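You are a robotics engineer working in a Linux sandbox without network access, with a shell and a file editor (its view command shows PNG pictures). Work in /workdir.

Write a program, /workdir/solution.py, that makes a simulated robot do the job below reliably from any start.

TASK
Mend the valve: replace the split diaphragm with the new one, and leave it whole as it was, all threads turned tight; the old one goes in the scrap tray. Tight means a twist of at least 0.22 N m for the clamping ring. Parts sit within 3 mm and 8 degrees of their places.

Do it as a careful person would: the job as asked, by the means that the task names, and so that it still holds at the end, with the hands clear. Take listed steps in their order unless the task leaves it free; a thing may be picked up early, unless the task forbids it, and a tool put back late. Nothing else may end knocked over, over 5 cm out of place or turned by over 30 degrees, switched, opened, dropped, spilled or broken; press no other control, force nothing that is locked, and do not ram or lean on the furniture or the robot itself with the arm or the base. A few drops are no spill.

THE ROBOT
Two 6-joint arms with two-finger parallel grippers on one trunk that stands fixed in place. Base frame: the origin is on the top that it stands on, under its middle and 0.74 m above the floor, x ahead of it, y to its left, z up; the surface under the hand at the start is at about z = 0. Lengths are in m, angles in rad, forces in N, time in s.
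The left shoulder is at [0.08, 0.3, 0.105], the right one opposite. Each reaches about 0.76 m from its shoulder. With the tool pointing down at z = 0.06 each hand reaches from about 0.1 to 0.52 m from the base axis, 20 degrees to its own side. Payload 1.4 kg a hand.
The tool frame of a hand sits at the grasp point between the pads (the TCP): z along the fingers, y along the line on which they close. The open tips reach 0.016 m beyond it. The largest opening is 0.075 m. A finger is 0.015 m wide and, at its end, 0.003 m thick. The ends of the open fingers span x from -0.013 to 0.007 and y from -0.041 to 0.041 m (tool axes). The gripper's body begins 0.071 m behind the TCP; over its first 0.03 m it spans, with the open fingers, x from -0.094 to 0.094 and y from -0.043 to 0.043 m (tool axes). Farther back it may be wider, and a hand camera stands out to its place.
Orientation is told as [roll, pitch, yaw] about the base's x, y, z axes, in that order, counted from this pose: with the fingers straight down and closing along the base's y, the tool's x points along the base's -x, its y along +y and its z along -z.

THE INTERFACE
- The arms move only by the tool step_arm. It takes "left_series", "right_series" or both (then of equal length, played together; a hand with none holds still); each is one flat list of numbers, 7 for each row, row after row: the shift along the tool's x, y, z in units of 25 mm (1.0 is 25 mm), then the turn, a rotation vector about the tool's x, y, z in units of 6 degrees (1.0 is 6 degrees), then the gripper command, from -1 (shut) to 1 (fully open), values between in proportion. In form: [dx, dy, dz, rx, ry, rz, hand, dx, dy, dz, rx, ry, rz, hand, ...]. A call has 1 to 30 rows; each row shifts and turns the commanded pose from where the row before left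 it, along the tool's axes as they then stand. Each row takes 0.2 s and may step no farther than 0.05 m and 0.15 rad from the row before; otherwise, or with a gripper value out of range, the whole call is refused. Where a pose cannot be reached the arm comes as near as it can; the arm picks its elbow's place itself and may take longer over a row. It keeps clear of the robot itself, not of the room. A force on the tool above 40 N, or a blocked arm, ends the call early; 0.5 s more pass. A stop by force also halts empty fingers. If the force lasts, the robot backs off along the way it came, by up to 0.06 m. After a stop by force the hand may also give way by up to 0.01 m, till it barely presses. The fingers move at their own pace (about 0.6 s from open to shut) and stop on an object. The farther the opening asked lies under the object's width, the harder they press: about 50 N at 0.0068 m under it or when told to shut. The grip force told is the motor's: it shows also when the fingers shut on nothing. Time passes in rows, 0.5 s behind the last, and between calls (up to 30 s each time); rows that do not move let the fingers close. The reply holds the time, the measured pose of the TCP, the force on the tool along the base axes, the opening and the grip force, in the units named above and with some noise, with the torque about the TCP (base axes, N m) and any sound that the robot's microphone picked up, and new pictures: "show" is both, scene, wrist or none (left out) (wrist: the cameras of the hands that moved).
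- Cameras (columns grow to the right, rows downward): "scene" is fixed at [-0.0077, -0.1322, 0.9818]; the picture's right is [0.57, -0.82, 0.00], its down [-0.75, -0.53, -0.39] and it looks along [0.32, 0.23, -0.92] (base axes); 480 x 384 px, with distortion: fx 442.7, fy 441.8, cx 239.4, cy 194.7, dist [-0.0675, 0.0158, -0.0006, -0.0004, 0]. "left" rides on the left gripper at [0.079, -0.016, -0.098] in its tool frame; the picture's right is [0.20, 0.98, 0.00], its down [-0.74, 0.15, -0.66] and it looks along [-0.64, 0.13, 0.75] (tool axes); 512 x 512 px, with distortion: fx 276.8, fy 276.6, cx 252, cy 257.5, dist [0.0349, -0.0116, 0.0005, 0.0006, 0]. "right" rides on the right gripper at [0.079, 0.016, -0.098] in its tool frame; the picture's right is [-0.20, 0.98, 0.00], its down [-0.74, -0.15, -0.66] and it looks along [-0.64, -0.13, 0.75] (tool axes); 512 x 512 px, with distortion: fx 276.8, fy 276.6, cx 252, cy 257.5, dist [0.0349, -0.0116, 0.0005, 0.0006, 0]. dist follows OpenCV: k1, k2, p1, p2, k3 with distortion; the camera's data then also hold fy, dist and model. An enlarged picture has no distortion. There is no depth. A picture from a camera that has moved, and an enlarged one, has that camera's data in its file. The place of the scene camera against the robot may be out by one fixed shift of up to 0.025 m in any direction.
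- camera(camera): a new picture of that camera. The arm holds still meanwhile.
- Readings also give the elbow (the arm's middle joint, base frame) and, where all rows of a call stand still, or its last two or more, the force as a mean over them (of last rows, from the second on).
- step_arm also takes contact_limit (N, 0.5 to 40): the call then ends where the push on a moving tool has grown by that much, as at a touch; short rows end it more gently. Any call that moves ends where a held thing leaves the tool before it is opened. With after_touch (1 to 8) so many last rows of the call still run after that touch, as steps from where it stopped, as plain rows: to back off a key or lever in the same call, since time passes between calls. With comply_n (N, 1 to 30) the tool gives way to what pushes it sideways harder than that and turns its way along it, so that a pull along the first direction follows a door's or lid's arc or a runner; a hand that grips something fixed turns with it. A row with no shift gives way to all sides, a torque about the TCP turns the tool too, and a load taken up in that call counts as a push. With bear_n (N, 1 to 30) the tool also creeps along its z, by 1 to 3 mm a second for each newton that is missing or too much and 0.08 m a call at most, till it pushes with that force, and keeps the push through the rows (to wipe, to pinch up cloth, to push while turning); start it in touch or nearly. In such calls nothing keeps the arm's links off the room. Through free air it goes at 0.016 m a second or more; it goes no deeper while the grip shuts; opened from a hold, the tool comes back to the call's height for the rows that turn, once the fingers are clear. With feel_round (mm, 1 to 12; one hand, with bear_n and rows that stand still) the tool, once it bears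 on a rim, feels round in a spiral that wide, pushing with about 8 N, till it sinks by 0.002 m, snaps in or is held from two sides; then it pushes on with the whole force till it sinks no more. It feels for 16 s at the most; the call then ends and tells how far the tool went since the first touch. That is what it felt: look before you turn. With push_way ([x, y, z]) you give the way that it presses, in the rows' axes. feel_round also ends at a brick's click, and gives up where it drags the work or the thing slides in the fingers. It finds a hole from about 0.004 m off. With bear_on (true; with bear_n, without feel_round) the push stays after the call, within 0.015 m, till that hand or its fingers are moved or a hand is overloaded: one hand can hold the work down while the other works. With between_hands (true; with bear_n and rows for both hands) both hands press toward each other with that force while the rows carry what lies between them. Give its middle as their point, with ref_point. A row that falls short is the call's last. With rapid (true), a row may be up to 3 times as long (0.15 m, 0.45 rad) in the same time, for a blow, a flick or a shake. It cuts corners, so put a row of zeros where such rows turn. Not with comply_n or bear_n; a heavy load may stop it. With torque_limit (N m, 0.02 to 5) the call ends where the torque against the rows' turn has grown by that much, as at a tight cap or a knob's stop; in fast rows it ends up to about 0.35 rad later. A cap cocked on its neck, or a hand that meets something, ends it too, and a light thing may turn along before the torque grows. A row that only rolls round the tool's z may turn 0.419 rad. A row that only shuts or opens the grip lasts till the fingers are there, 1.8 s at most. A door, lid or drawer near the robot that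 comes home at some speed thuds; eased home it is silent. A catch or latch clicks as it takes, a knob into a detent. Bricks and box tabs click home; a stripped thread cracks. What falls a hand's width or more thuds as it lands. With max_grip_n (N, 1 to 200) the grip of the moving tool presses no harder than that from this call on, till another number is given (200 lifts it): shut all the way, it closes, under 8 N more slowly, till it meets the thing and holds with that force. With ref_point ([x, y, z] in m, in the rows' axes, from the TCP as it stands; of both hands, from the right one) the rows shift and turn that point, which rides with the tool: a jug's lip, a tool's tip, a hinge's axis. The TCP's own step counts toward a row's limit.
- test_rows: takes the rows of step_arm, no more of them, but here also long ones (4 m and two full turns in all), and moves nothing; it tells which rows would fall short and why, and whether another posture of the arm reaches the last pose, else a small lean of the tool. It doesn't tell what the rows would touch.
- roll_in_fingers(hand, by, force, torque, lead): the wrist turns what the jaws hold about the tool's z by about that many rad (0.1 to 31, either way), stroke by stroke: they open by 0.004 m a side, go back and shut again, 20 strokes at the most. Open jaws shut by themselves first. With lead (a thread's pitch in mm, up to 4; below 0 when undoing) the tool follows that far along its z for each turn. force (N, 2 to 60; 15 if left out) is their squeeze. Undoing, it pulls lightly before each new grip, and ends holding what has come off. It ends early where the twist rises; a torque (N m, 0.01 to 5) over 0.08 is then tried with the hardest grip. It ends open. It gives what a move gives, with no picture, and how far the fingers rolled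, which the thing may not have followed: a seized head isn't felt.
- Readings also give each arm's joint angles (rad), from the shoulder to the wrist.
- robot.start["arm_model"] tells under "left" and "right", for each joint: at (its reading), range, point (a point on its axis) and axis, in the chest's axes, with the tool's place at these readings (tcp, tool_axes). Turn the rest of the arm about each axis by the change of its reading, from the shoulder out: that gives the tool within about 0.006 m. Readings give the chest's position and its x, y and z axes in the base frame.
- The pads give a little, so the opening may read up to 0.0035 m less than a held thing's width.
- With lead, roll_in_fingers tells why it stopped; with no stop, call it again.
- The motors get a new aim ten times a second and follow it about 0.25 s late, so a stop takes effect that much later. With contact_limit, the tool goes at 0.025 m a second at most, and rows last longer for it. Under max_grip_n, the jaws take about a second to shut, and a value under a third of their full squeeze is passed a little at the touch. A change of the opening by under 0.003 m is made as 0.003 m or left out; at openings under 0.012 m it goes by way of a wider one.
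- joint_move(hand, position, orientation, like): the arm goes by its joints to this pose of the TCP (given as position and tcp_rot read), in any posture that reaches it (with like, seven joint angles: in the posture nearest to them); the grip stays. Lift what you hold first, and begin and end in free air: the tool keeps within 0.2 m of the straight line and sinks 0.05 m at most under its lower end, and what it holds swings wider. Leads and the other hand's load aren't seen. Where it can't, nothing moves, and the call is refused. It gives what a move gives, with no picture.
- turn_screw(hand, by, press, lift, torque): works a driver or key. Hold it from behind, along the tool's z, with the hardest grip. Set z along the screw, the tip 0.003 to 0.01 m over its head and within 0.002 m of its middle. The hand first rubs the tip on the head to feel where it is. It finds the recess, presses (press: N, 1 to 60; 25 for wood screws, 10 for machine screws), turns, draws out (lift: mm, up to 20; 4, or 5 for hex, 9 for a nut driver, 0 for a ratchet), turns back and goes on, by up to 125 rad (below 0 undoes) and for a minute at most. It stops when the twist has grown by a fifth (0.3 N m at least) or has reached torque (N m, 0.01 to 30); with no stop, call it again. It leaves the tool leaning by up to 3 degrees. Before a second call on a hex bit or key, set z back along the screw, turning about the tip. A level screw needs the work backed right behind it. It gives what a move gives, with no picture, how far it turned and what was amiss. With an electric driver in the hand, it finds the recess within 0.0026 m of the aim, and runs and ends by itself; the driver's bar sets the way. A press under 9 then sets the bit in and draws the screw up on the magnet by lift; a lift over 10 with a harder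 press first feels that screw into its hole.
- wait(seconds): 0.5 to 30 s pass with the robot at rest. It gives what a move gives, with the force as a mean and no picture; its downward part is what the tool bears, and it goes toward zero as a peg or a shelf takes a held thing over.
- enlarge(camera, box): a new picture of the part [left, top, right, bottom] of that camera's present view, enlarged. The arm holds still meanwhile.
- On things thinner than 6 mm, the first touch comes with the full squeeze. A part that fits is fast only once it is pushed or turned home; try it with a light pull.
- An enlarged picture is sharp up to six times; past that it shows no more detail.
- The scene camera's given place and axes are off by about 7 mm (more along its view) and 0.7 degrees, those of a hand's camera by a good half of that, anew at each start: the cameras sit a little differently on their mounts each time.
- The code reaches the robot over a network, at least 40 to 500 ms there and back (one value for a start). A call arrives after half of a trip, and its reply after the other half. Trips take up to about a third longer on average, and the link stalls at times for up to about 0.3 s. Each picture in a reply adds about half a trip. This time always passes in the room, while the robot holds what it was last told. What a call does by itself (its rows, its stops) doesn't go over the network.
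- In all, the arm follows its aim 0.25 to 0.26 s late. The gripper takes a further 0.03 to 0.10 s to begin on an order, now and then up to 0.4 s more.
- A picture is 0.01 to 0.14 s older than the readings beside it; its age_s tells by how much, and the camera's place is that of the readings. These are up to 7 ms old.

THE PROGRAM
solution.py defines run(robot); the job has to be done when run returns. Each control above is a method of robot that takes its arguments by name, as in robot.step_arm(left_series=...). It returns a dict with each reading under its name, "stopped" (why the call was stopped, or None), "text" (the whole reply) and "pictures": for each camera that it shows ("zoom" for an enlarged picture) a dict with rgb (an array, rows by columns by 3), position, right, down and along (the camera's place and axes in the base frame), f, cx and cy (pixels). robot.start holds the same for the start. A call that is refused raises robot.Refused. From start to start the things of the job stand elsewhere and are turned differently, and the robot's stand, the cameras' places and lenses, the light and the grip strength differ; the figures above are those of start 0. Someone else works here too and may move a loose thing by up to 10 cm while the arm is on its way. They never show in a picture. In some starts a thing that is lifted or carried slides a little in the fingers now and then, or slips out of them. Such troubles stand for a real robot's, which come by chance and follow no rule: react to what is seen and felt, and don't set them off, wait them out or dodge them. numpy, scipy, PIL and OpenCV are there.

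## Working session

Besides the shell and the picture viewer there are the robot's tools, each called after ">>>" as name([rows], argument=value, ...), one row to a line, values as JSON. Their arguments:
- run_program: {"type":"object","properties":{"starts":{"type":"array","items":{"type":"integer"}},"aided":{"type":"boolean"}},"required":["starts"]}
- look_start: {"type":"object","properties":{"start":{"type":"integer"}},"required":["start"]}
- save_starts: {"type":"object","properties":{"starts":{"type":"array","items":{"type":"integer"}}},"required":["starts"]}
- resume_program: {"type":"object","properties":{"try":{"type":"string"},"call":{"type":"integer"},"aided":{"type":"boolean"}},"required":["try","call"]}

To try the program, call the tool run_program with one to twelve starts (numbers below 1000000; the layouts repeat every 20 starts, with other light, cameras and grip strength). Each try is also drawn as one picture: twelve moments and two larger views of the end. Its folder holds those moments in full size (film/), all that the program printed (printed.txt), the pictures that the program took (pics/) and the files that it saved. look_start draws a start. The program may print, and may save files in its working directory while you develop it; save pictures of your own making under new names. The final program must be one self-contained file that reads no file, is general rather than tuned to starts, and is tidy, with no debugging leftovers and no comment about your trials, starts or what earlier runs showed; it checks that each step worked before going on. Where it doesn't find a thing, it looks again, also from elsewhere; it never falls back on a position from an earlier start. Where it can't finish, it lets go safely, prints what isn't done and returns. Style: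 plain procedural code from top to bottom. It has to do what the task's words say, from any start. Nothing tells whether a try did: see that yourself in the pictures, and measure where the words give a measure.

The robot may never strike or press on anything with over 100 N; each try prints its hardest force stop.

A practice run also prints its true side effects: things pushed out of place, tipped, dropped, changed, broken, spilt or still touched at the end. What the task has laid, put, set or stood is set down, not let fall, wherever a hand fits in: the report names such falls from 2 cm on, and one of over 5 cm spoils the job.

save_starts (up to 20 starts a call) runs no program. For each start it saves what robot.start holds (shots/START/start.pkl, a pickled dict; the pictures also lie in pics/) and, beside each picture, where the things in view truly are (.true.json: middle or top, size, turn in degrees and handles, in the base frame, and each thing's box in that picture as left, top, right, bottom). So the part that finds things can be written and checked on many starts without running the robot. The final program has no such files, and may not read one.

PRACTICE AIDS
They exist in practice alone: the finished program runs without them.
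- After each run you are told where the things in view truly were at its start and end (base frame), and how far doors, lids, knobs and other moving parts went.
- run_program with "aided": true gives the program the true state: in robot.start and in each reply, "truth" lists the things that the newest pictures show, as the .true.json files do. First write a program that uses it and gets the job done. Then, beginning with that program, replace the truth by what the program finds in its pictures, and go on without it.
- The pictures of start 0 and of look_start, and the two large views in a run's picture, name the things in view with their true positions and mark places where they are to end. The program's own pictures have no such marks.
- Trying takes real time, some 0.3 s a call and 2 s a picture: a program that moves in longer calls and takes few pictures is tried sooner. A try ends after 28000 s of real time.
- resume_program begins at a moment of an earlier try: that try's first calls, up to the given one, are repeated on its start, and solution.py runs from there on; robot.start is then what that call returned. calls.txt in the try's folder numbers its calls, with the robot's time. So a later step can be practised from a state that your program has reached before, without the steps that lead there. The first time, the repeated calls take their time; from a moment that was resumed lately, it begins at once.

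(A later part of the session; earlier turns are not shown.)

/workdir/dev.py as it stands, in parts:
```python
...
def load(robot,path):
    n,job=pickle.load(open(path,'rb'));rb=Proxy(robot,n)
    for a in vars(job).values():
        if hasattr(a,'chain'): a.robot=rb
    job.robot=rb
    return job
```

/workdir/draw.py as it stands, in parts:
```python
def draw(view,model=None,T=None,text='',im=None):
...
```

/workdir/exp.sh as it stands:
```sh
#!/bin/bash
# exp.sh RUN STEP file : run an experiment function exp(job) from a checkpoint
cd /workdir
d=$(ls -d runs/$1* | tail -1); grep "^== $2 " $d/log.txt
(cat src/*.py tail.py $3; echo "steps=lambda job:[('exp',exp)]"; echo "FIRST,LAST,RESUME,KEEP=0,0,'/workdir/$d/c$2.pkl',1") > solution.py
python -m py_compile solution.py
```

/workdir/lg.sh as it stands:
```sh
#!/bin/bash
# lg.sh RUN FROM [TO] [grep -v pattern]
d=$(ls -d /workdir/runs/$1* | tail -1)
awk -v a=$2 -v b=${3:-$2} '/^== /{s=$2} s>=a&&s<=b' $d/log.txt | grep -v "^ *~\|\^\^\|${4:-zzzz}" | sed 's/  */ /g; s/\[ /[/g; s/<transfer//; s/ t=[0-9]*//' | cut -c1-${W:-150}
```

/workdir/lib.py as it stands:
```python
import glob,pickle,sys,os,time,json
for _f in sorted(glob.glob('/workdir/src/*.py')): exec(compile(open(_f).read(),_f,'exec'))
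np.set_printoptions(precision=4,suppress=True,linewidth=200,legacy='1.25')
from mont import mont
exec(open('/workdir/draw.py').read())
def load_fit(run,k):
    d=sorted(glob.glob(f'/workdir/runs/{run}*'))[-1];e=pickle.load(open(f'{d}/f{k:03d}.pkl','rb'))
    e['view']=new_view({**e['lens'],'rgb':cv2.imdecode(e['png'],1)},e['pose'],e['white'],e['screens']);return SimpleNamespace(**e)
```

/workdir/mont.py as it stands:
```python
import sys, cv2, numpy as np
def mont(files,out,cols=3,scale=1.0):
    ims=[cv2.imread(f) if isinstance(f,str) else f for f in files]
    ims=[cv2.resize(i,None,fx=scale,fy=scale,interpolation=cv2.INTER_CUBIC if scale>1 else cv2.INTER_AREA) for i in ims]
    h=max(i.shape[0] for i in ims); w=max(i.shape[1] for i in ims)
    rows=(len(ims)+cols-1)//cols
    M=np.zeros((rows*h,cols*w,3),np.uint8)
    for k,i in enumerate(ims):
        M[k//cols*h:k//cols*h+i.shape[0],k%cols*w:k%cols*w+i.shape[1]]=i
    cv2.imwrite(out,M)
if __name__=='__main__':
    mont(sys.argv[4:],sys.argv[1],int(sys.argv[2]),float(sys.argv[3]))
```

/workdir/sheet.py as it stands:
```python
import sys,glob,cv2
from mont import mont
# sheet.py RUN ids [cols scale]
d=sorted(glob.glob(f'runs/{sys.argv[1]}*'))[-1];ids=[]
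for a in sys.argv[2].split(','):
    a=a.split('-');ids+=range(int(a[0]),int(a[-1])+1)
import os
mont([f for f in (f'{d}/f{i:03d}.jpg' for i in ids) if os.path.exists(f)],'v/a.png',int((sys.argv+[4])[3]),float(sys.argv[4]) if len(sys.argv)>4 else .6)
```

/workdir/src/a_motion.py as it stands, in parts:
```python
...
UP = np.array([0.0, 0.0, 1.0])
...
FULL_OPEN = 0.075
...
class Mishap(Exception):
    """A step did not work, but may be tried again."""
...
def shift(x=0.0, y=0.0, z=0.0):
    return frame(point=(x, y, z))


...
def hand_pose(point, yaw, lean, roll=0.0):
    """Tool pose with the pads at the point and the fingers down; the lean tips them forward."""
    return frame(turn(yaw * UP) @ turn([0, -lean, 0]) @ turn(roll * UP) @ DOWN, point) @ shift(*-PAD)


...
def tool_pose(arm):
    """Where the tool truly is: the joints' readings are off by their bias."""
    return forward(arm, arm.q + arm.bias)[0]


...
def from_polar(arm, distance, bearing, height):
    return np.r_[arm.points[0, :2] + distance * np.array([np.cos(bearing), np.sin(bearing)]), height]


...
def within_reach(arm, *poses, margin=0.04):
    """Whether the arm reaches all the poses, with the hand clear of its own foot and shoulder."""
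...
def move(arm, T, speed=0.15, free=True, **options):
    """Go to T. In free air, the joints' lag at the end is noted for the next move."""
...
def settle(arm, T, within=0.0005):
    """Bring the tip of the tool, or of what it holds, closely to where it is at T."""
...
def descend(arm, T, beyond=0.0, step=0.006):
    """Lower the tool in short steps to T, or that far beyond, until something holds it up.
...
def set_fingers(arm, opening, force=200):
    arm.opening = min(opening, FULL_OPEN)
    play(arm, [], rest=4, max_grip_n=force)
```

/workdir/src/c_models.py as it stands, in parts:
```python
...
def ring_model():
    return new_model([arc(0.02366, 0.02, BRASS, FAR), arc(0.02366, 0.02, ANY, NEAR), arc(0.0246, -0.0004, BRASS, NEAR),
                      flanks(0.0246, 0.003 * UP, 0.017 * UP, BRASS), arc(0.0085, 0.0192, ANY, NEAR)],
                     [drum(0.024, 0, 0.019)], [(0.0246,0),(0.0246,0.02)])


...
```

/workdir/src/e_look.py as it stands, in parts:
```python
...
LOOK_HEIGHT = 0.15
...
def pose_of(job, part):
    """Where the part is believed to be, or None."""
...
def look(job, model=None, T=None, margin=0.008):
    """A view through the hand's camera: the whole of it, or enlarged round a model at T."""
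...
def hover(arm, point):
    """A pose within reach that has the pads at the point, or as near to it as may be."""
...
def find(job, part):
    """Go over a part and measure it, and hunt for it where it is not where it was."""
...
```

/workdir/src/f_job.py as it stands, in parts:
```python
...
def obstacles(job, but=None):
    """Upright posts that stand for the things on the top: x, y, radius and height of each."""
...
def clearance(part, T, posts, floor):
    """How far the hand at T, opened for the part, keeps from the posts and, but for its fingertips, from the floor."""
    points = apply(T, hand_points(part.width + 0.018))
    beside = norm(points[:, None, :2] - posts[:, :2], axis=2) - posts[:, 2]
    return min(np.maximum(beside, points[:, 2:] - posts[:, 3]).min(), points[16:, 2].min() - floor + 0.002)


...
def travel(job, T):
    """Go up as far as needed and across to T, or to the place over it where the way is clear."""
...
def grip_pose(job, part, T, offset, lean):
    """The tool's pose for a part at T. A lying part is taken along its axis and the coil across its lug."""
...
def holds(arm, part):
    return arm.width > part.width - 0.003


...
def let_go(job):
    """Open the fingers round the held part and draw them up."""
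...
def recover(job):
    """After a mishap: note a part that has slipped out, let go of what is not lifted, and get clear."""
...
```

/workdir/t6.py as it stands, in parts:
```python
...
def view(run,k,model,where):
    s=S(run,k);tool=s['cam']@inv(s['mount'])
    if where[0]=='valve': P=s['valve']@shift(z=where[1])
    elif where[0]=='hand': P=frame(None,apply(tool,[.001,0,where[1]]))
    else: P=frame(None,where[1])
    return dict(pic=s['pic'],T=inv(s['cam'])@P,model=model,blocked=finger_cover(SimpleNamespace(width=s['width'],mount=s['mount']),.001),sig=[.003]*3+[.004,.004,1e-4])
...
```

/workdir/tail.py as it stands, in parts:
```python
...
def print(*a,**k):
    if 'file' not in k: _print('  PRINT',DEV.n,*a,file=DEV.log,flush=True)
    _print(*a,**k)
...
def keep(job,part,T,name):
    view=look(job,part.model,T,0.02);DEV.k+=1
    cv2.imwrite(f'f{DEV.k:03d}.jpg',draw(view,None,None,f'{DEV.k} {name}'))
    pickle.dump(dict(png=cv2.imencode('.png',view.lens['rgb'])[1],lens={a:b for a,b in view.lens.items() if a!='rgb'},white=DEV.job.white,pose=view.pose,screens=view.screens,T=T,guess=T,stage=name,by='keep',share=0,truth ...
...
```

>>> resume_program(try="023_start0", call=243, aided=true)

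```text
start 0: the program ran to its end; ended at 959 s after 234 calls; force stops 0; side effects: none; picture: runs/032_start0/film.png
truly, at the start (base frame, m): returned valve body middle [0.198, 0.054, 0.024], turned -145.0 degrees; new diaphragm middle [0.281, 0.202, 0.019], turned 41.0 degrees; solenoid coil middle [0.2, 0.051, 0.077], turned -145.0 degrees; clamping ring middle [0.198, 0.054, 0.049], turned -145.0 degrees; coil cap middle [0.198, 0.054, 0.104], turned -145.0 degrees; scrap tray top [0.306, -0.139, 0.004], turned -61.0 degrees; valve repair tray middle [0.298, 0.293, 0.006], turned -94.0 degrees; scrap tray middle [0.306, -0.139, 0.014], turned -61.0 degrees; solenoid valve leaflet middle [0.603, 0.131, 0.133], turned -94.0 degrees
truly, at the end (base frame, m): returned valve body middle [0.198, 0.054, 0.024], turned -145.0 degrees; new diaphragm middle [0.166, 0.605, 0.01], turned 90.0 degrees; core tube middle [0.197, 0.492, 0.012], turned -121.0 degrees; solenoid coil middle [0.294, 0.267, 0.024], turned -101.0 degrees; clamping ring middle [0.298, 0.534, 0.025], turned -135.0 degrees; split diaphragm middle [0.282, -0.125, 0.018], turned -147.0 degrees; scrap tray top [0.306, -0.139, 0.004], turned -61.0 degrees; scrap tray middle [0.306, -0.139, 0.014], turned -61.0 degrees; valve repair tray middle [0.298, 0.293, 0.006], turned -94.0 degrees
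cap 0.5 0.8
cap stopped in row 5 (left hand): the held thing left the tool; the commanded pose is now the measured one
coil 0 0.8
ring 0.5 0.8
core tube 0.5 0.9
new diaphragm 0.5 0.9
calls 477 real 178
```

```bash
cd /workdir && ls runs/032_start0/f*.jpg | sed 's/.*\///' | tr '\n' ' '; W=200 ./lg.sh 032 0 0 "move" | head -50; python sheet.py 032 1-200 7 0.36
```

```text
f040.jpg f041.jpg f042.jpg f043.jpg f044.jpg f045.jpg f046.jpg f047.jpg f048.jpg f049.jpg f050.jpg f051.jpg f052.jpg f053.jpg f054.jpg f055.jpg f056.jpg f057.jpg f058.jpg f059.jpg f060.jpg f061.jpg f062.jpg f063.jpg f064.jpg f065.jpg f066.jpg f067.jpg f068.jpg f069.jpg f070.jpg f071.jpg f072.jpg f073.jpg f074.jpg f075.jpg f076.jpg f077.jpg f078.jpg f079.jpg f080.jpg f081.jpg == 0 exp call 243 real 0
 fit 40 n=246 measure_part<find share=0.79 at=[247.9 286.6 3.4] tilt=0.001 off=[1. 1.3 -0.9 -0.3 -0.2 0. ]
 PRINT 246 cap 0.5 0.8
 descend exp<attempt [] 0.4 n=262 tip=[248. 286.3 15.3] F=[0.2, 0.32, 1.0] Tz=-0.02 w=43.3 pull=[2 24 19 -35 10 6]
 set_fingers exp<attempt [0] n=263 tip=[248.6 286.6 15.2] F=[-3.51, -0.06, 5.83] Tz=0.03 w=24.3 pull=[2 21 19 -30 7 7]
 [274 step_arm] {'stopped': 'stopped in row 5 (left hand): the held thing left the tool; the commanded pose is now the measured one', 'stopped in row 5 (left hand)': 'the held thing left the tool; the
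 PRINT 275 cap stopped in row 5 (left hand): the held thing left the tool; the commanded pose is now the measured one
 relax recover<exp [] n=276 tip=[146.8 524.7 37.7] F=[-0.36, -0.31, 0.53] Tz=0.02 w=0.0 pull=[2 12 -1 -9 4 -1]
 set_fingers recover<exp [0.016] n=277 tip=[146.8 524.8 37.7] F=[-0.69, -0.27, 0.25] Tz=0.01 w=16.0 pull=[2 12 -1 -9 4 -1]
 fit 42 n=282 measure_part<find share=0.72 at=[363.1 257.1 2.3] tilt=0.012 off=[0.1 -0.4 -0.4 0.4 2.9 5. ]
 PRINT 282 coil 0 0.8
 descend exp<attempt [] 0.4 n=294 tip=[362. 257.3 21.7] F=[0.18, 0.01, 1.11] Tz=0.01 w=55.9 pull=[-1 9 15 -20 10 11]
 set_fingers exp<attempt [0] n=296 tip=[362.3 256.7 20.6] F=[-0.01, -0.25, 1.12] Tz=0.0 w=0.0 pull=[0 5 13 -14 -4 9]
 descend exp<attempt [] -5.0 n=311 tip=[238.8 577.7 15. ] F=[-0.05, 0.24, 0.48] Tz=0.01 w=0.0 pull=[4 15 14 -14 8 -4]
 relax let_go<exp [] n=313 tip=[238.9 577.9 15.1] F=[-0.85, -0.17, -0.11] Tz=0.01 w=0.0 pull=[0 4 -6 4 3 -6]
 set_fingers let_go<exp [0.016] n=314 tip=[238.9 578. 15.2] F=[-0.65, -0.34, -0.15] Tz=0.0 w=16.0 pull=[1 3 -4 2 3 -7]
 fit 52 n=333 measure_part<find share=0.81 at=[319.8 332. 4.1] tilt=0.013 off=[0.1 -0.8 -0.3 5. -1.3 -0. ]
 PRINT 333 ring 0.5 0.8
 descend exp<attempt [] 1.2 n=346 tip=[318.9 331.6 17.2] F=[-0.15, 0.14, 0.92] Tz=0.03 w=66.9 pull=[-7 7 15 -21 -11 -13]
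 set_fingers exp<attempt [0] n=347 tip=[319.3 331.2 17.3] F=[-1.09, 0.09, 3.17] Tz=-0.04 w=48.6 pull=[-7 7 14 -18 -10 -14]
 descend exp<attempt [] 4.0 n=361 tip=[293.4 532.7 28.6] F=[1.59, -0.85, 4.45] Tz=-0.03 w=48.6 pull=[1 33 9 -23 -23 7]
 relax let_go<exp [] n=363 tip=[293.4 533.4 29.3] F=[-0.83, -0.46, -0.03] Tz=0.02 w=48.6 pull=[0 2 -16 8 6 -3]
 set_fingers let_go<exp [0.06459999999999999] n=364 tip=[293.4 533.6 29.4] F=[-1.03, -0.44, -0.03] Tz=-0.03 w=64.6 pull=[0 3 -17 9 5 -3]
 fit 62 n=381 measure_part<find share=0.68 at=[252.9 384.5 -0. ] tilt=0.021 off=[2. 0.4 -4.1 -0.7 0.2 -0. ]
 PRINT 381 core tube 0.5 0.9
 descend exp<attempt [] 1.8 n=394 tip=[253.8 383.5 38.7] F=[-0.17, 0.95, 1.01] Tz=-0.04 w=33.1 pull=[1 5 15 -20 12 7]
 set_fingers exp<attempt [0] n=395 tip=[254. 383.7 39.1] F=[-0.77, -0.58, 2.72] Tz=0.02 w=14.8 pull=[2 7 14 -18 11 7]
 descend exp<attempt [] 1.6 n=410 tip=[209.6 488.8 19.6] F=[0.99, 0.6, 6.43] Tz=0.12 w=14.8 pull=[2 27 17 -31 -23 3]
 relax let_go<exp [] n=412 tip=[209.2 489.3 20.2] F=[-0.13, -0.53, 1.88] Tz=-0.09 w=14.8 pull=[0 3 -10 2 0 -3]
 set_fingers let_go<exp [0.0308] n=413 tip=[209.5 489.2 20.2] F=[-0.95, -0.3, -0.02] Tz=0.0 w=30.8 pull=[0 5 -10 2 1 -2]
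 fit 72 n=431 measure_part<find share=0.95 at=[290.5 209.1 3.6] tilt=0.006 off=[-0. -2.2 2.2 3.9 -2.8 -0. ]
 PRINT 431 new diaphragm 0.5 0.9
 descend exp<attempt [] -0.3 n=443 tip=[290.2 209. 22.3] F=[0.23, -0.52, 0.94] Tz=0.02 w=28.1 pull=[-7 -3 12 -14 -14 -18]
 set_fingers exp<attempt [0] n=444 tip=[290.1 208.6 22.4] F=[-0.29, 0.1, 1.21] Tz=0.02 w=9.5 pull=[-9 -1 10 -12 -13 -15]
 descend exp<attempt [] 2.2 n=459 tip=[173.5 610.3 20.1] F=[0.77, -0.84, 4.53] Tz=0.0 w=9.5 pull=[5 29 20 -31 -13 6]
 relax let_go<exp [] n=461 tip=[173. 610.5 20.6] F=[-0.32, -0.64, 1.17] Tz=0.03 w=9.5 pull=[0 7 -13 6 -4 -3]
 set_fingers let_go<exp [0.025500000000000002] n=462 tip=[173.1 610.5 20.6] F=[-0.6, -0.45, 0.28] Tz=-0.01 w=25.5 pull=[0 7 -13 6 -4 -3]
end call 477
 PRINT 477 calls 477 real 178
```

View /workdir/v/a.png

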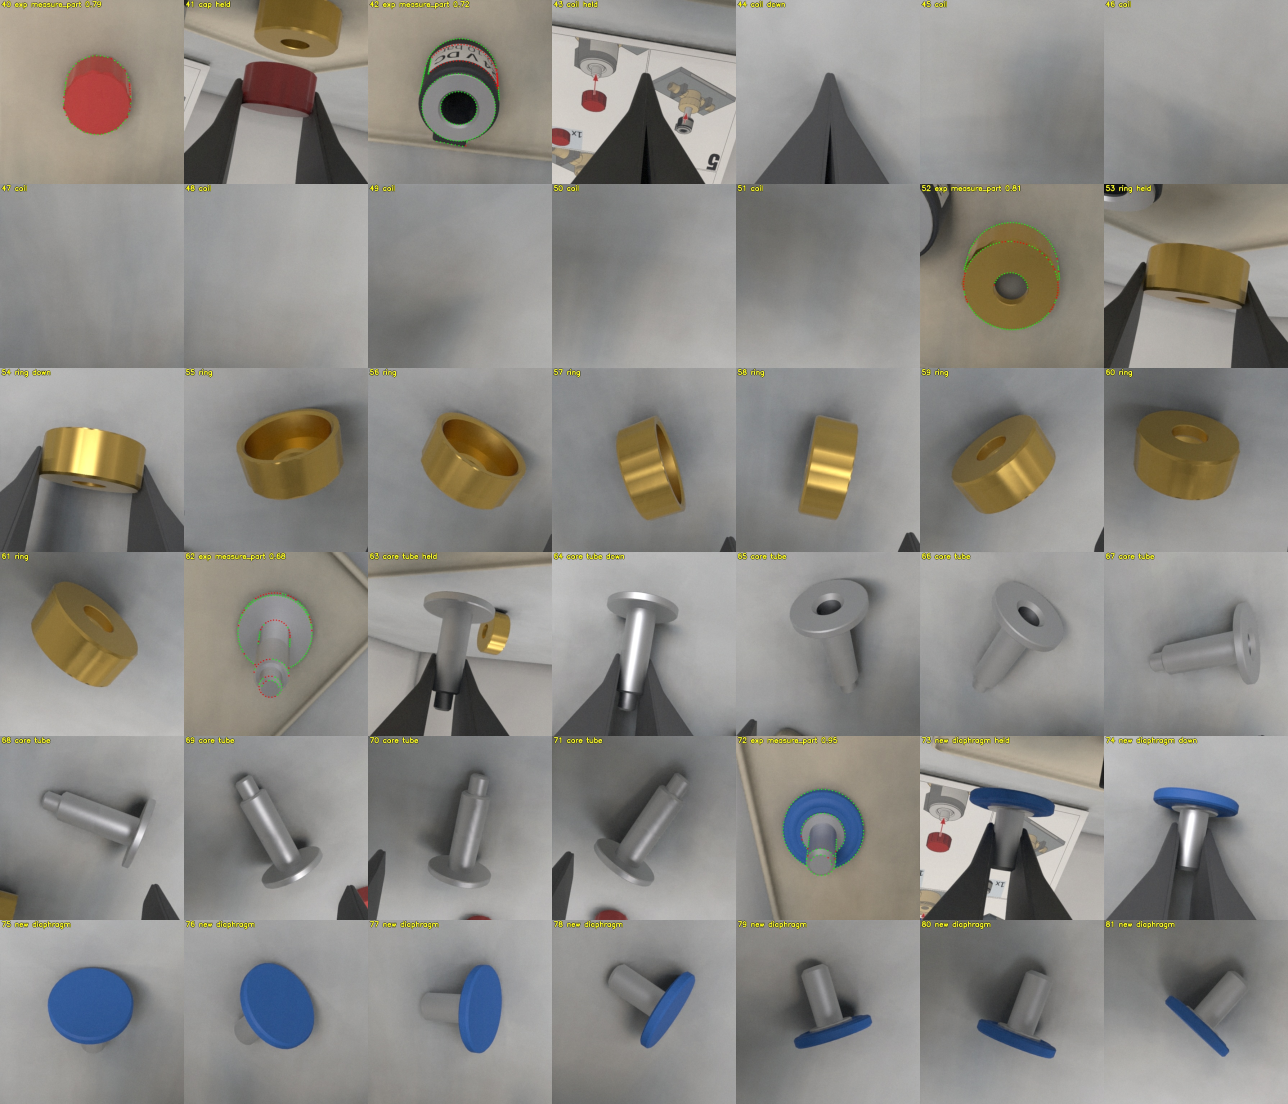

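```bash
cd /workdir && python sheet.py 032 41,55,60,65,68,69,74,78,79 3 0.8; ls runs/032_start0/film
```

```text
00_505s.png
01_532s.png
02_561s.png
03_625s.png
04_660s.png
05_695s.png
06_732s.png
07_775s.png
08_817s.png
09_911s.png
10_959s.png
11_959s.png
```

View /workdir/v/a.png

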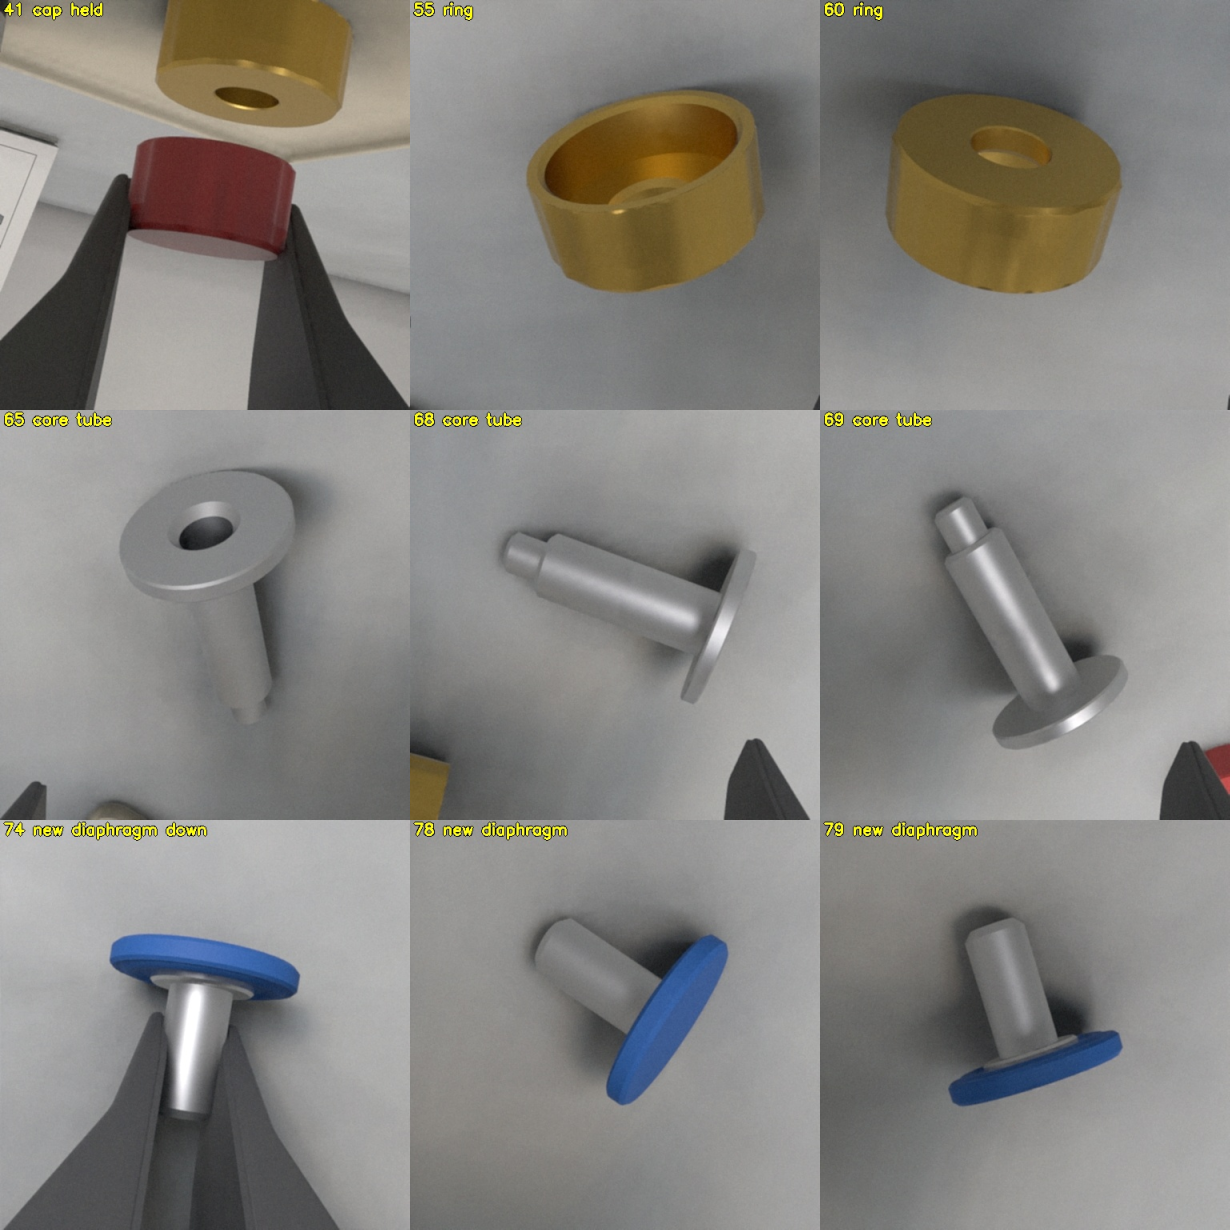

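```bash
cd /workdir && cat > x1.py <<'EOF'
def attempt(job,name,step,*a): step(job,*a)
def exp(job):
    arm=job.arm
    spots=[(0.33,1.0),(0.24,1.2)]
    for part,(r,b),h in zip((job.coil,job.cap),spots,(0.02,0.0146)):
     for _ in range(3):
      try:
        T=find(job,part)
        if part is job.coil and _==0: T=part.pose=T
        arm.opening=part.width+0.018
        posts=obstacles(job,part)
        opts=[(o,l,grip_pose(job,part,T,o,l)) for l in (0.9,0.8,0.7,0.6) for o in ((0,.2,-.2,np.pi) if part is job.coil else (0,.5,-.5,1,-1,1.5,-1.5))]
        o,l,g=[(o,l,g) for o,l,g in opts if within_reach(arm,g,shift(z=.05)@g) and clearance(part,g,posts,T[2,3])>0.003][0]
        print(part.name,o,l)
        travel(job,shift(z=0.05)@g);settle(arm,shift(z=0.05)@g);descend(arm,g);settle(arm,g,0.001);set_fingers(arm,0)
        if not holds(arm,part): raise Mishap('empty')
        part.held=inv(tool_pose(arm))@T;job.held=part
        move(arm,shift(z=0.05)@g);keep(job,part,pose_of(job,part),part.name+' held')
        P=from_polar(arm,r,b,h);d=hand_pose(P,b-np.pi/2,-0.7)
        travel(job,hand_pose(P+0.1*UP,b,0))
        move(arm,shift(z=0.06)@d);descend(arm,d,beyond=0.006);keep(job,part,pose_of(job,part),part.name+' down')
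        let_go(job);T=part.pose;arm.opening=FULL_OPEN
        for roll in (-2.0,-1.3,-0.6,0,0.8,1.57,2.0):
            H=hand_pose(P+0.06*UP,b+roll,0.1)
            if not within_reach(arm,H): continue
            move(arm,H);keep(job,part,T,part.name)
        break
      except Mishap as m:
        print(part.name,m);recover(job)
    for r,b in [(.2,1.1),(.25,.9),(.3,1.2),(.15,1.3)]:
        travel(job,hover(arm,from_polar(arm,r,b,LOOK_HEIGHT)));look(job)
EOF
./exp.sh 023 12 x1.py
```

```text
== 12 new call 243 real 50
```

>>> resume_program(try="023_start0", call=243, aided=true)

```text
start 0: the program ran to its end; ended at 859 s after 184 calls; force stops 0; side effects: none; picture: runs/033_start0/film.png
truly, at the start (base frame, m): returned valve body middle [0.198, 0.054, 0.024], turned -145.0 degrees; new diaphragm middle [0.281, 0.202, 0.019], turned 41.0 degrees; solenoid coil middle [0.2, 0.051, 0.077], turned -145.0 degrees; clamping ring middle [0.198, 0.054, 0.049], turned -145.0 degrees; coil cap middle [0.198, 0.054, 0.104], turned -145.0 degrees; scrap tray top [0.306, -0.139, 0.004], turned -61.0 degrees; valve repair tray middle [0.298, 0.293, 0.006], turned -94.0 degrees; scrap tray middle [0.306, -0.139, 0.014], turned -61.0 degrees; solenoid valve leaflet middle [0.603, 0.131, 0.133], turned -94.0 degrees
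truly, at the end (base frame, m): returned valve body middle [0.198, 0.054, 0.024], turned -145.0 degrees; new diaphragm middle [0.281, 0.202, 0.019], turned 41.0 degrees; core tube middle [0.233, 0.33, 0.034], turned -66.0 degrees; solenoid coil middle [0.257, 0.613, 0.018], turned 57.0 degrees; clamping ring middle [0.314, 0.324, 0.015], turned -43.0 degrees; coil cap middle [0.137, 0.521, 0.013], turned -115.0 degrees; split diaphragm middle [0.282, -0.125, 0.018], turned -147.0 degrees; scrap tray top [0.306, -0.139, 0.004], turned -61.0 degrees; valve repair tray middle [0.298, 0.293, 0.006], turned -94.0 degrees; scrap tray middle [0.306, -0.139, 0.014], turned -61.0 degrees
coil 0.2 0.8
coil stopped in row 5 (left hand): the held thing left the tool; the commanded pose is now the measured one
coil: it is not seen where it was
coil 3.141592653589793 0.9
cap 0.5 0.8
cap the arm fell short
cap 0.5 0.8
cap the arm fell short
cap 0.5 0.8
calls 427 real 144
```

```bash
cd /workdir && W=220 ./lg.sh 033 0 0 "zzz" | sed -n 1,32p; grep -n "short" -B3 runs/033_start0/log.txt | cut -c1-400 | head -20; python sheet.py 033 1-200 6 0.42
```

```text
== 0 exp call 243 real 0
 move travel<find err=[-0.5 1.4 0.3] n=244 tip=[291.2 -114. 66.3] F=[-1.91, 3.53, -1.34] Tz=0.0 w=74.5 pull=[2 34 -31 13 2 2]
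 move travel<find err=[4.7 -1.1 4.6] n=245 tip=[367.6 255.3 105.4] F=[1.88, -0.68, 0.85] Tz=0.03 w=74.5 pull=[-9 -17 11 8 -10 -4]
 fit 40 n=246 measure_part<find share=0.72 at=[363.3 259.7 2.4] tilt=0.014 off=[0.3 2.2 -0.3 1.8 3.6 2.8]
 PRINT 246 coil 0.2 0.8
 move travel<exp err=[-1.2 -0.6 3.4] n=247 tip=[362.1 258.8 74.9] F=[1.27, 0.47, 0.46] Tz=-0.05 w=55.5 pull=[4 -7 13 -21 11 9]
 move settle<exp err=[-1.2 -0.3 -4.6] n=248 tip=[362.2 259.1 66.8] F=[0.26, 0.12, 1.32] Tz=-0.03 w=55.5 pull=[3 17 13 -22 13 10]
 move settle<exp err=[-0.3 1.2 0.3] n=249 tip=[363. 260.6 71.8] F=[1.01, 0.04, 0.55] Tz=-0.04 w=55.5 pull=[2 -8 3 -19 3 8]
 move settle<exp err=[-0.5 0.3 0.3] n=250 tip=[362.9 259.7 71.7] F=[0.69, 0.11, -0.06] Tz=0.01 w=55.5 pull=[1 -3 2 -21 -11 -10]
 move settle<exp err=[1. -0.1 1.2] n=251 tip=[364.4 259.3 72.6] F=[0.63, -0.29, 0.21] Tz=0.01 w=55.5 pull=[0 -3 2 -15 -12 -12]
 move settle<exp err=[1. 0.8 1. ] n=252 tip=[364.4 260.2 72.5] F=[0.74, -0.64, -0.17] Tz=0.0 w=55.5 pull=[-7 -4 3 14 -15 -11]
 move settle<exp err=[-0.6 -0.7 -0.2] n=253 tip=[362.7 258.8 71.3] F=[0.67, -0.32, -0.05] Tz=0.04 w=55.5 pull=[-4 -3 1 12 -7 -7]
 move descend<exp err=[-0.2 -0.4 -1.5] n=254 tip=[363.1 259. 63.7] F=[-0.26, 0.16, 0.99] Tz=0.03 w=55.5 pull=[-5 17 13 -17 7 6]
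 move descend<exp err=[-0.8 -0.1 -2.4] n=255 tip=[362.5 259.3 56.8] F=[-0.07, -0.43, 1.04] Tz=0.0 w=55.5 pull=[-5 15 12 -18 7 -11]
 move descend<exp err=[-0.8 -0.5 -2.2] n=256 tip=[362.6 258.9 51.1] F=[0.03, -0.04, 1.21] Tz=-0.03 w=55.5 pull=[-6 15 13 -19 6 -10]
 move descend<exp err=[-1.1 -0.2 -2.2] n=257 tip=[362.2 259.2 45.1] F=[-0.09, -0.28, 1.01] Tz=0.02 w=55.5 pull=[-5 15 14 -23 8 -12]
 move descend<exp err=[-1.7 0.2 -4.1] n=258 tip=[361.6 259.7 37.1] F=[0.36, 0.01, 1.07] Tz=0.01 w=55.5 pull=[-5 12 9 -17 7 -9]
 move descend<exp err=[-1.1 -0.8 -2.4] n=259 tip=[362.3 258.6 32.9] F=[-0.08, -0.17, 1.13] Tz=0.0 w=55.5 pull=[-7 15 12 -19 6 -11]
 move descend<exp err=[-1. 0.2 -2.5] n=260 tip=[362.4 259.6 26.8] F=[0.09, -0.12, 1.07] Tz=0.04 w=55.5 pull=[-3 15 11 -17 9 -9]
 move descend<exp err=[-1. 0.1 -2.5] n=261 tip=[362.3 259.5 20.8] F=[0.03, -0.13, 1.15] Tz=0.02 w=55.5 pull=[-3 15 11 -17 5 -11]
 descend exp<attempt [] -0.6 n=261 tip=[362.3 259.5 20.8] F=[0.03, -0.13, 1.15] Tz=0.02 w=55.5 pull=[-3 15 11 -17 5 -11]
 move settle<exp err=[-1.1 0.3 -0.9] n=262 tip=[362.2 259.7 20.6] F=[-0.22, -0.3, 0.72] Tz=0.0 w=55.5 pull=[-2 15 5 -22 7 7]
 move settle<exp err=[-1. -0.4 -1.9] n=263 tip=[362.3 259. 19.6] F=[-0.24, -0.14, 0.72] Tz=0.02 w=55.5 pull=[-4 10 5 -23 -9 -13]
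 move settle<exp err=[-0.1 -0. 0. ] n=264 tip=[363.2 259.4 21.5] F=[1.13, -0.48, 0.01] Tz=-0.01 w=55.5 pull=[-3 -9 4 -20 9 -9]
 set_fingers exp<attempt [0] n=265 tip=[363.4 259.3 21.6] F=[1.03, -0.9, -0.16] Tz=0.01 w=36.5 pull=[-3 -9 3 -18 10 -7]
 move exp<attempt err=[-4. 1.1 -2.6] n=266 tip=[359.4 260.5 68.8] F=[0.06, -0.05, -2.03] Tz=-0.03 w=36.5 pull=[0 -4 -37 -1 15 14]
 move travel<exp err=[-0.8 0.3 0. ] n=268 tip=[358.6 260.8 96.7] F=[-0.45, -0.4, -2.35] Tz=0.01 w=36.5 pull=[0 -7 -31 -7 9 8]
 move travel<exp err=[3.2 6.3 -0.5] n=269 tip=[241.6 583.8 119.5] F=[-1.26, -2.18, -2.19] Tz=0.03 w=36.5 pull=[-7 12 -17 9 -13 -7]
 move exp<attempt err=[0.3 -0.8 -7.9] n=270 tip=[238.7 576.7 72.1] F=[1.36, 0.94, -0.98] Tz=0.04 w=36.5 pull=[10 -18 8 -4 34 -9]
 move descend<exp err=[0.4 0.1 -1.6] n=271 tip=[238.8 577.6 64.6] F=[0.21, 0.33, -0.72] Tz=0.03 w=36.5 pull=[11 22 0 8 35 -5]
 [272 step_arm] {'stopped': 'stopped in row 5 (left hand): the held thing left the tool; the commanded pose is now the measured one', 'stopped in row 5 (left hand)': 'the held thing left the tool; the commanded pose is n
 PRINT 273 coil stopped in row 5 (left hand): the held thing left the tool; the commanded pose is now the measured one
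98-    move descend<exp err=[-0.5  0.7  0.2] n=344 t=707 tip=[246.9 286.3  47.4] F=[-0.33, -1.02, 0.87] Tz=0.03 w=42.9 pull=[  4  -2  20 -16  -2   0]
99-    move descend<exp err=[ 0.2 -0.9  0.6] n=345 t=709 tip=[247.6 284.6  41.8] F=[0.49, 0.57, 1.04] Tz=-0.03 w=42.9 pull=[ 10  -4  20 -13  20  14]
100-    move descend<exp err=[-0.9  0.1  0.7] n=346 t=711 tip=[246.4 285.6  35.9] F=[0.57, 0.54, 0.75] Tz=-0.01 w=42.9 pull=[ -1  -1  17 -20   7   5]
101:    [347 step_arm] {'left hand out of reach, approached as far as the arm can': "row 2 (row 2: the arm would meet the robot's body; short by 0.003 m and 0.0 rad)"}
102:  PRINT 348 cap the arm fell short
--
117-    move descend<exp err=[-0.7  0.4 -0.5] n=362 t=740 tip=[247.  286.7  45.9] F=[-0.02, -0.02, 0.98] Tz=-0.02 w=42.9 pull=[ -7   1  17 -19 -11   5]
118-    move descend<exp err=[-0.7  0.4  0.1] n=363 t=741 tip=[247.  286.7  40.5] F=[0.1, -0.57, 0.77] Tz=-0.02 w=42.9 pull=[ -6   0  18 -20  -8 -14]
119-    move descend<exp err=[-0.8  0.7  0.1] n=364 t=743 tip=[246.9 287.   34.5] F=[-0.1, -0.58, 1.12] Tz=0.0 w=42.9 pull=[ -6   8  16 -21  -8 -14]
120:    [365 step_arm] {'left hand out of reach, approached as far as the arm can': "row 2 (row 2: the arm would meet the robot's body; short by 0.003 m and 0.0 rad)"}
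121:  PRINT 366 cap the arm fell short
```

View /workdir/v/a.png

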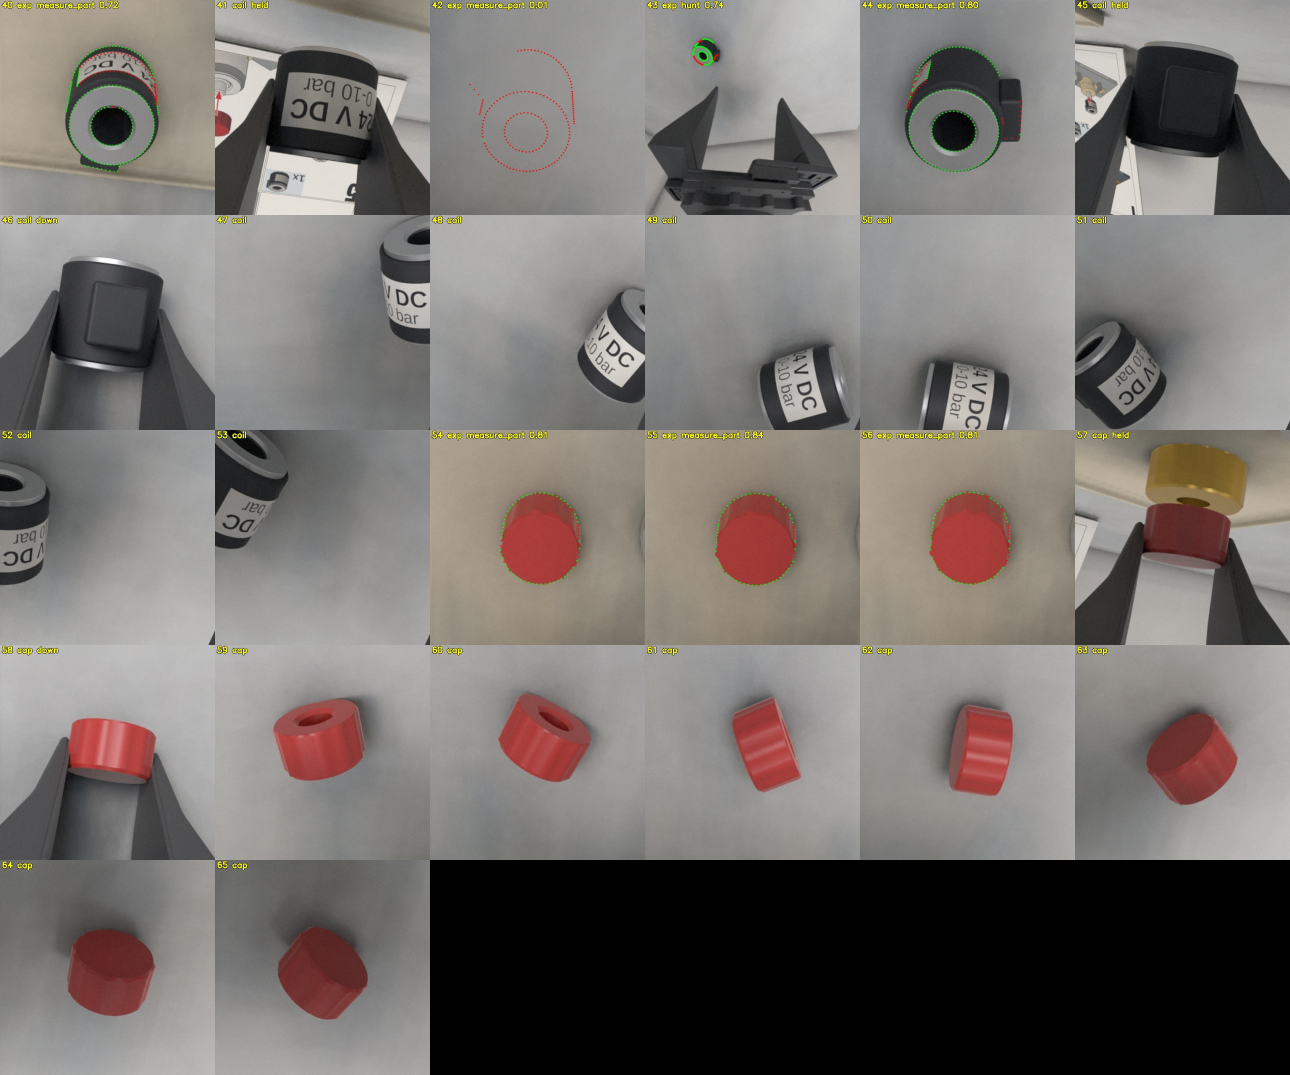

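```bash
cd /workdir && cat > idx.py <<'EOF'
from lib import *
import collections
rows=[]
for d in sorted(glob.glob('runs/0[2-9]*')):
    for f in sorted(glob.glob(d+'/f*.pkl')):
        e=pickle.load(open(f,'rb'))
        if 'stage' not in e: continue
        rows.append((os.path.basename(d),int(f[-7:-4]),e['stage'],e['by'],round(float(e['share']),2),np.round(e['T'][2,3]*1000)))
pickle.dump(rows,open('/tmp/idx.pkl','wb'))
print(collections.Counter(r[0] for r in rows))
for r in rows:
    if r[0]=='027_start3' and 'valve' not in r[3]: print(r[1:],end='; ')
EOF
python idx.py
```

```text
Counter({'027_start4': 128, '027_start1': 97, '027_start3': 86, '027_start2': 42, '032_start0': 42, '023_start0': 29, '020_start0': 26, '024_start0': 26, '033_start0': 26, '029_start0': 16, '022_start0': 4, '021_start0': 2, '025_start0': 2, '026_start0': 2, '031_start0': 1})
(1, 'calibrate', 'calibrate_camera<attempt', 0.99, 161.0); (14, 'coil', 'measure_part<find', 0.66, 59.0); (15, 'find the new diaphragm', 'hunt<find', 0.94, 2.0); (16, 'find the new diaphragm', 'measure_part<find', 0.99, 5.0); (18, 'cap off', 'measure_part<find', 0.93, 98.0); (20, 'cap off', 'measure_part<take', 0.93, 99.0); (21, 'cap off', 'measure_held<take', 1.0, 124.0); (22, 'cap off', 'measure_held<park', 1.0, 122.0); (23, 'cap off', 'measure_part<park', 0.93, 7.0); (25, 'coil off', 'measure_part<find', 0.69, 59.0); (27, 'coil off', 'measure_part<take', 0.73, 59.0); (28, 'coil off', 'measure_held<take', 0.63, 120.0); (29, 'coil off', 'measure_held<park', 0.64, 120.0); (30, 'coil off', 'measure_part<park', 0.8, 5.0); (34, 'ring off', 'measure_part<find', 0.69, 46.0); (36, 'ring off', 'measure_part<take', 0.72, 45.0); (37, 'ring off', 'measure_held<take', 0.97, 117.0); (38, 'ring off', 'measure_held<park', 0.98, 117.0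); (39, 'ring off', 'measure_part<park', 0.86, 7.0); (41, 'tube off', 'measure_part<find', 0.93, 50.0); (43, 'tube off', 'measure_part<take', 0.96, 50.0); (44, 'tube off', 'measure_held<take', 0.96, 83.0); (45, 'tube off', 'measure_held<park', 0.93, 84.0); (46, 'tube off', 'measure_part<park', 0.6, 4.0); (48, 'old', 'measure_part<find', 0.86, 43.0); (50, 'old', 'measure_part<take', 0.87, 44.0); (51, 'old', 'measure_held<take', 0.97, 69.0); (52, 'new', 'measure_part<find', 0.96, 5.0); (53, 'new', 'measure_part<take', 0.99, 5.0); (54, 'new', 'measure_held<take', 0.99, 28.0); (55, 'new', 'measure_held<put_on', 0.99, 67.0); (58, 'new', 'measure_part<check_seated', 0.9, 44.0); (59, 'tube on', 'measure_part<find', 0.75, 2.0); (60, 'tube on', 'measure_part<take', 0.75, 3.0); (61, 'tube on', 'measure_held<take', 0.89, 29.0); (62, 'tube on', 'measure_held<put_on', 0.94, 86.0); (65, 'tube on', 'measure_part<check_seated', 0.96, 50.0); (66, 'ring on', 'measure_part<find', 0.75, 7.0); (67, 'ring on', 'measure_part<take', 0.88, 6.0); (68, 'ring on', 'measure_held<take', 0.98, 28.0); (69, 'ring on', 'measure_held<put_on', 0.99, 116.0); (72, 'ring on', 'measure_part<check_seated', 0.7, 45.0); (76, 'tighten', 'measure_part<check_seated', 0.46, 43.0); 
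```

```bash
cd /workdir && python sheet.py 027_start3 34,36,72,76,37,66,41,59,60,61,48,58 4 0.64
```

```text
(no output)
```

View /workdir/v/a.png

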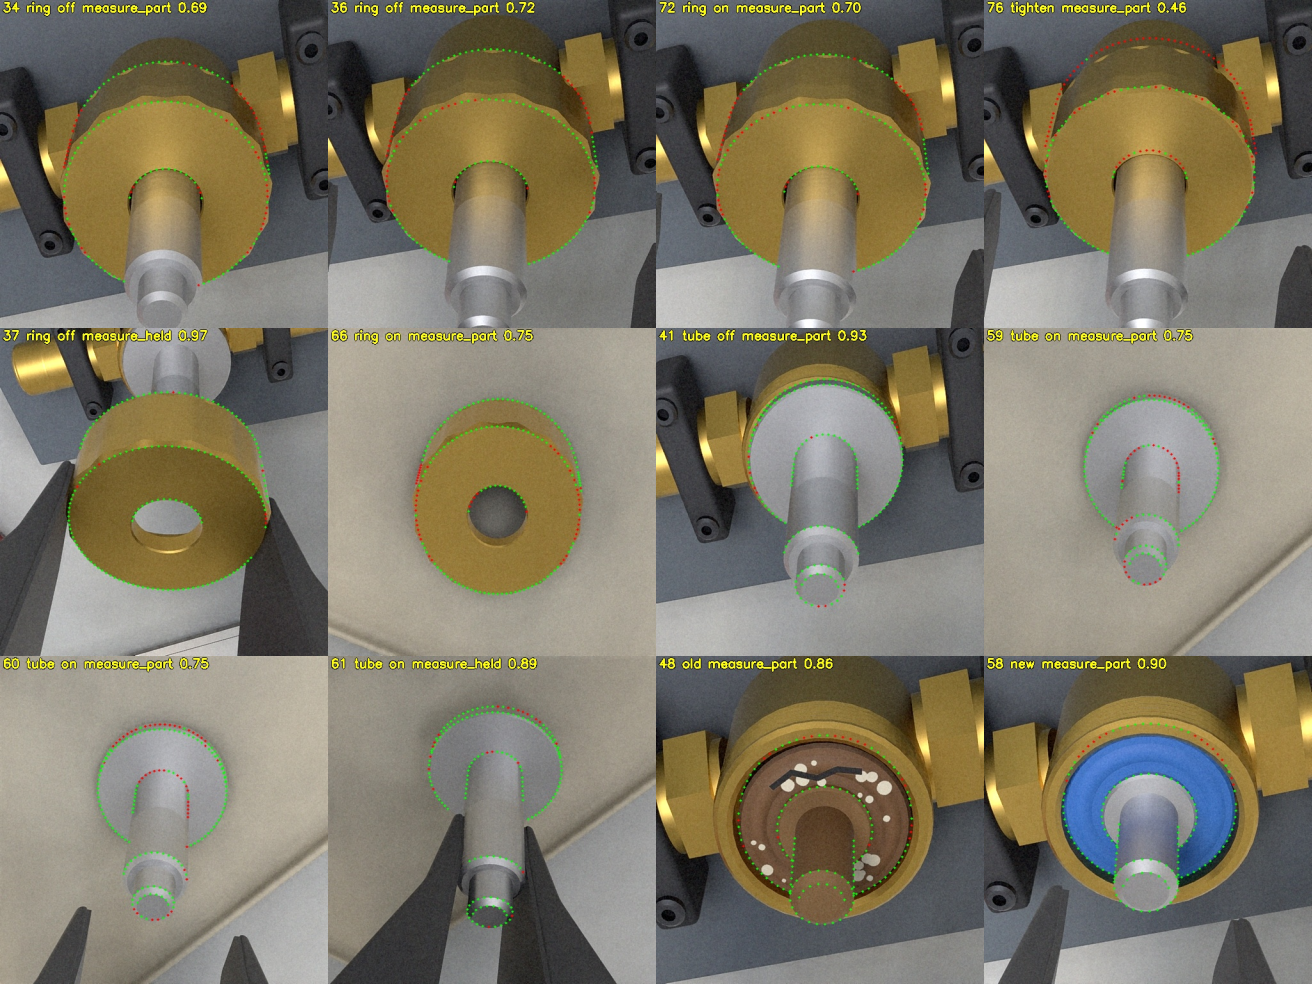

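```bash
cd /workdir && W=220 ./lg.sh 027_start3 15 15 "move\|twist\|set_f\|relax\|bear" | head -12; cat > /tmp/a.py <<'EOF'
from lib import *
e=load_fit('027_start3',76);m=ring_model()
print(e.guess,e.T,e.view.pose,e.valve)
a=draw(e.view,m,e.guess,'guess');b=draw(e.view,None,None,'raw')
e2=load_fit('024',[r[1] for r in pickle.load(open('/tmp/idx.pkl','rb')) if r[0]=='024_start0' and r[2]=='tighten' and 'part' in r[3]][0])
c=draw(e2.view,m,e2.guess,'guess 024')
cv2.imwrite('v/a.png',np.hstack([a,b,c]))
EOF
PYTHONPATH=. python /tmp/a.py
```

```text
== 15 tighten call 360 real 401
 fit 73 n=363 measure_valve<approach_ring share=0.99 at=[282.3 114.5 -0.4] tilt=0.001 off=[0.8 -0.2 -0.4 1.4 0. -1.2]
 fit 74 n=365 measure_valve<approach_ring share=1.00 at=[280.1 114.8 -0.4] tilt=0.001 off=[-1.3 0.1 -0.4 0.5 -0.7 -0.7]
 descend approach_ring<tighten_ring [] 0.8 n=369 tip=[279.7 115.8 52.8] F=[-0.16, 0.04, 0.76] Tz=0.02 w=62.2 pull=[8 23 1 1 -6 3]
 fit 75 n=479 measure_valve<check_seated share=0.99 at=[283.1 115.8 1. ] tilt=0.002 off=[1.6 1.1 1. -1.2 -1. 2.6]
 fit 76 n=480 measure_part<check_seated share=0.46 at=[278.9 116.2 43.4] tilt=0.002 off=[-2.5 1.5 -1.9 -1.2 -2.1 0.1]
 PRINT 480 tighten: it does not sit in its place
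 fit 77 n=485 measure_valve<approach_ring share=1.00 at=[281.5 114.1 -0.9] tilt=0.003 off=[0. -0.5 -0.9 0.1 3.1 0.1]
 fit 78 n=487 measure_valve<approach_ring share=1.00 at=[281. 115. 0.2] tilt=0.002 off=[-0.4 0.3 0.2 -0.1 -2.4 -0.4]
 descend approach_ring<tighten_ring [] 2.0 n=490 tip=[280.7 115.3 54. ] F=[0.03, -0.44, 0.67] Tz=0.04 w=63.1 pull=[3 15 7 -4 6 0]
 [497 step_arm] {'stopped': 'stopped in row 21 (left hand): the held thing left the tool; the commanded pose is now the measured one', 'stopped in row 21 (left hand)': 'the held thing left the tool; the commanded pose is
 PRINT 498 tighten: stopped in row 21 (left hand): the held thing left the tool; the commanded pose is now the measured oneTraceback (most recent call last):
  File "/tmp/a.py", line 1, in <module>
    from lib import *
  File "/workdir/lib.py", line 2, in <module>
    for _f in sorted(glob.glob('/workdir/src/*.py')): exec(compile(open(_f).read(),_f,'exec'))
                                                      ~~~~^^^^^^^^^^^^^^^^^^^^^^^^^^^^^^^^^^^^
  File "/workdir/src/a_motion.py", line 8, in <module>
    import cv2
ModuleNotFoundError: No module named 'cv2'
```

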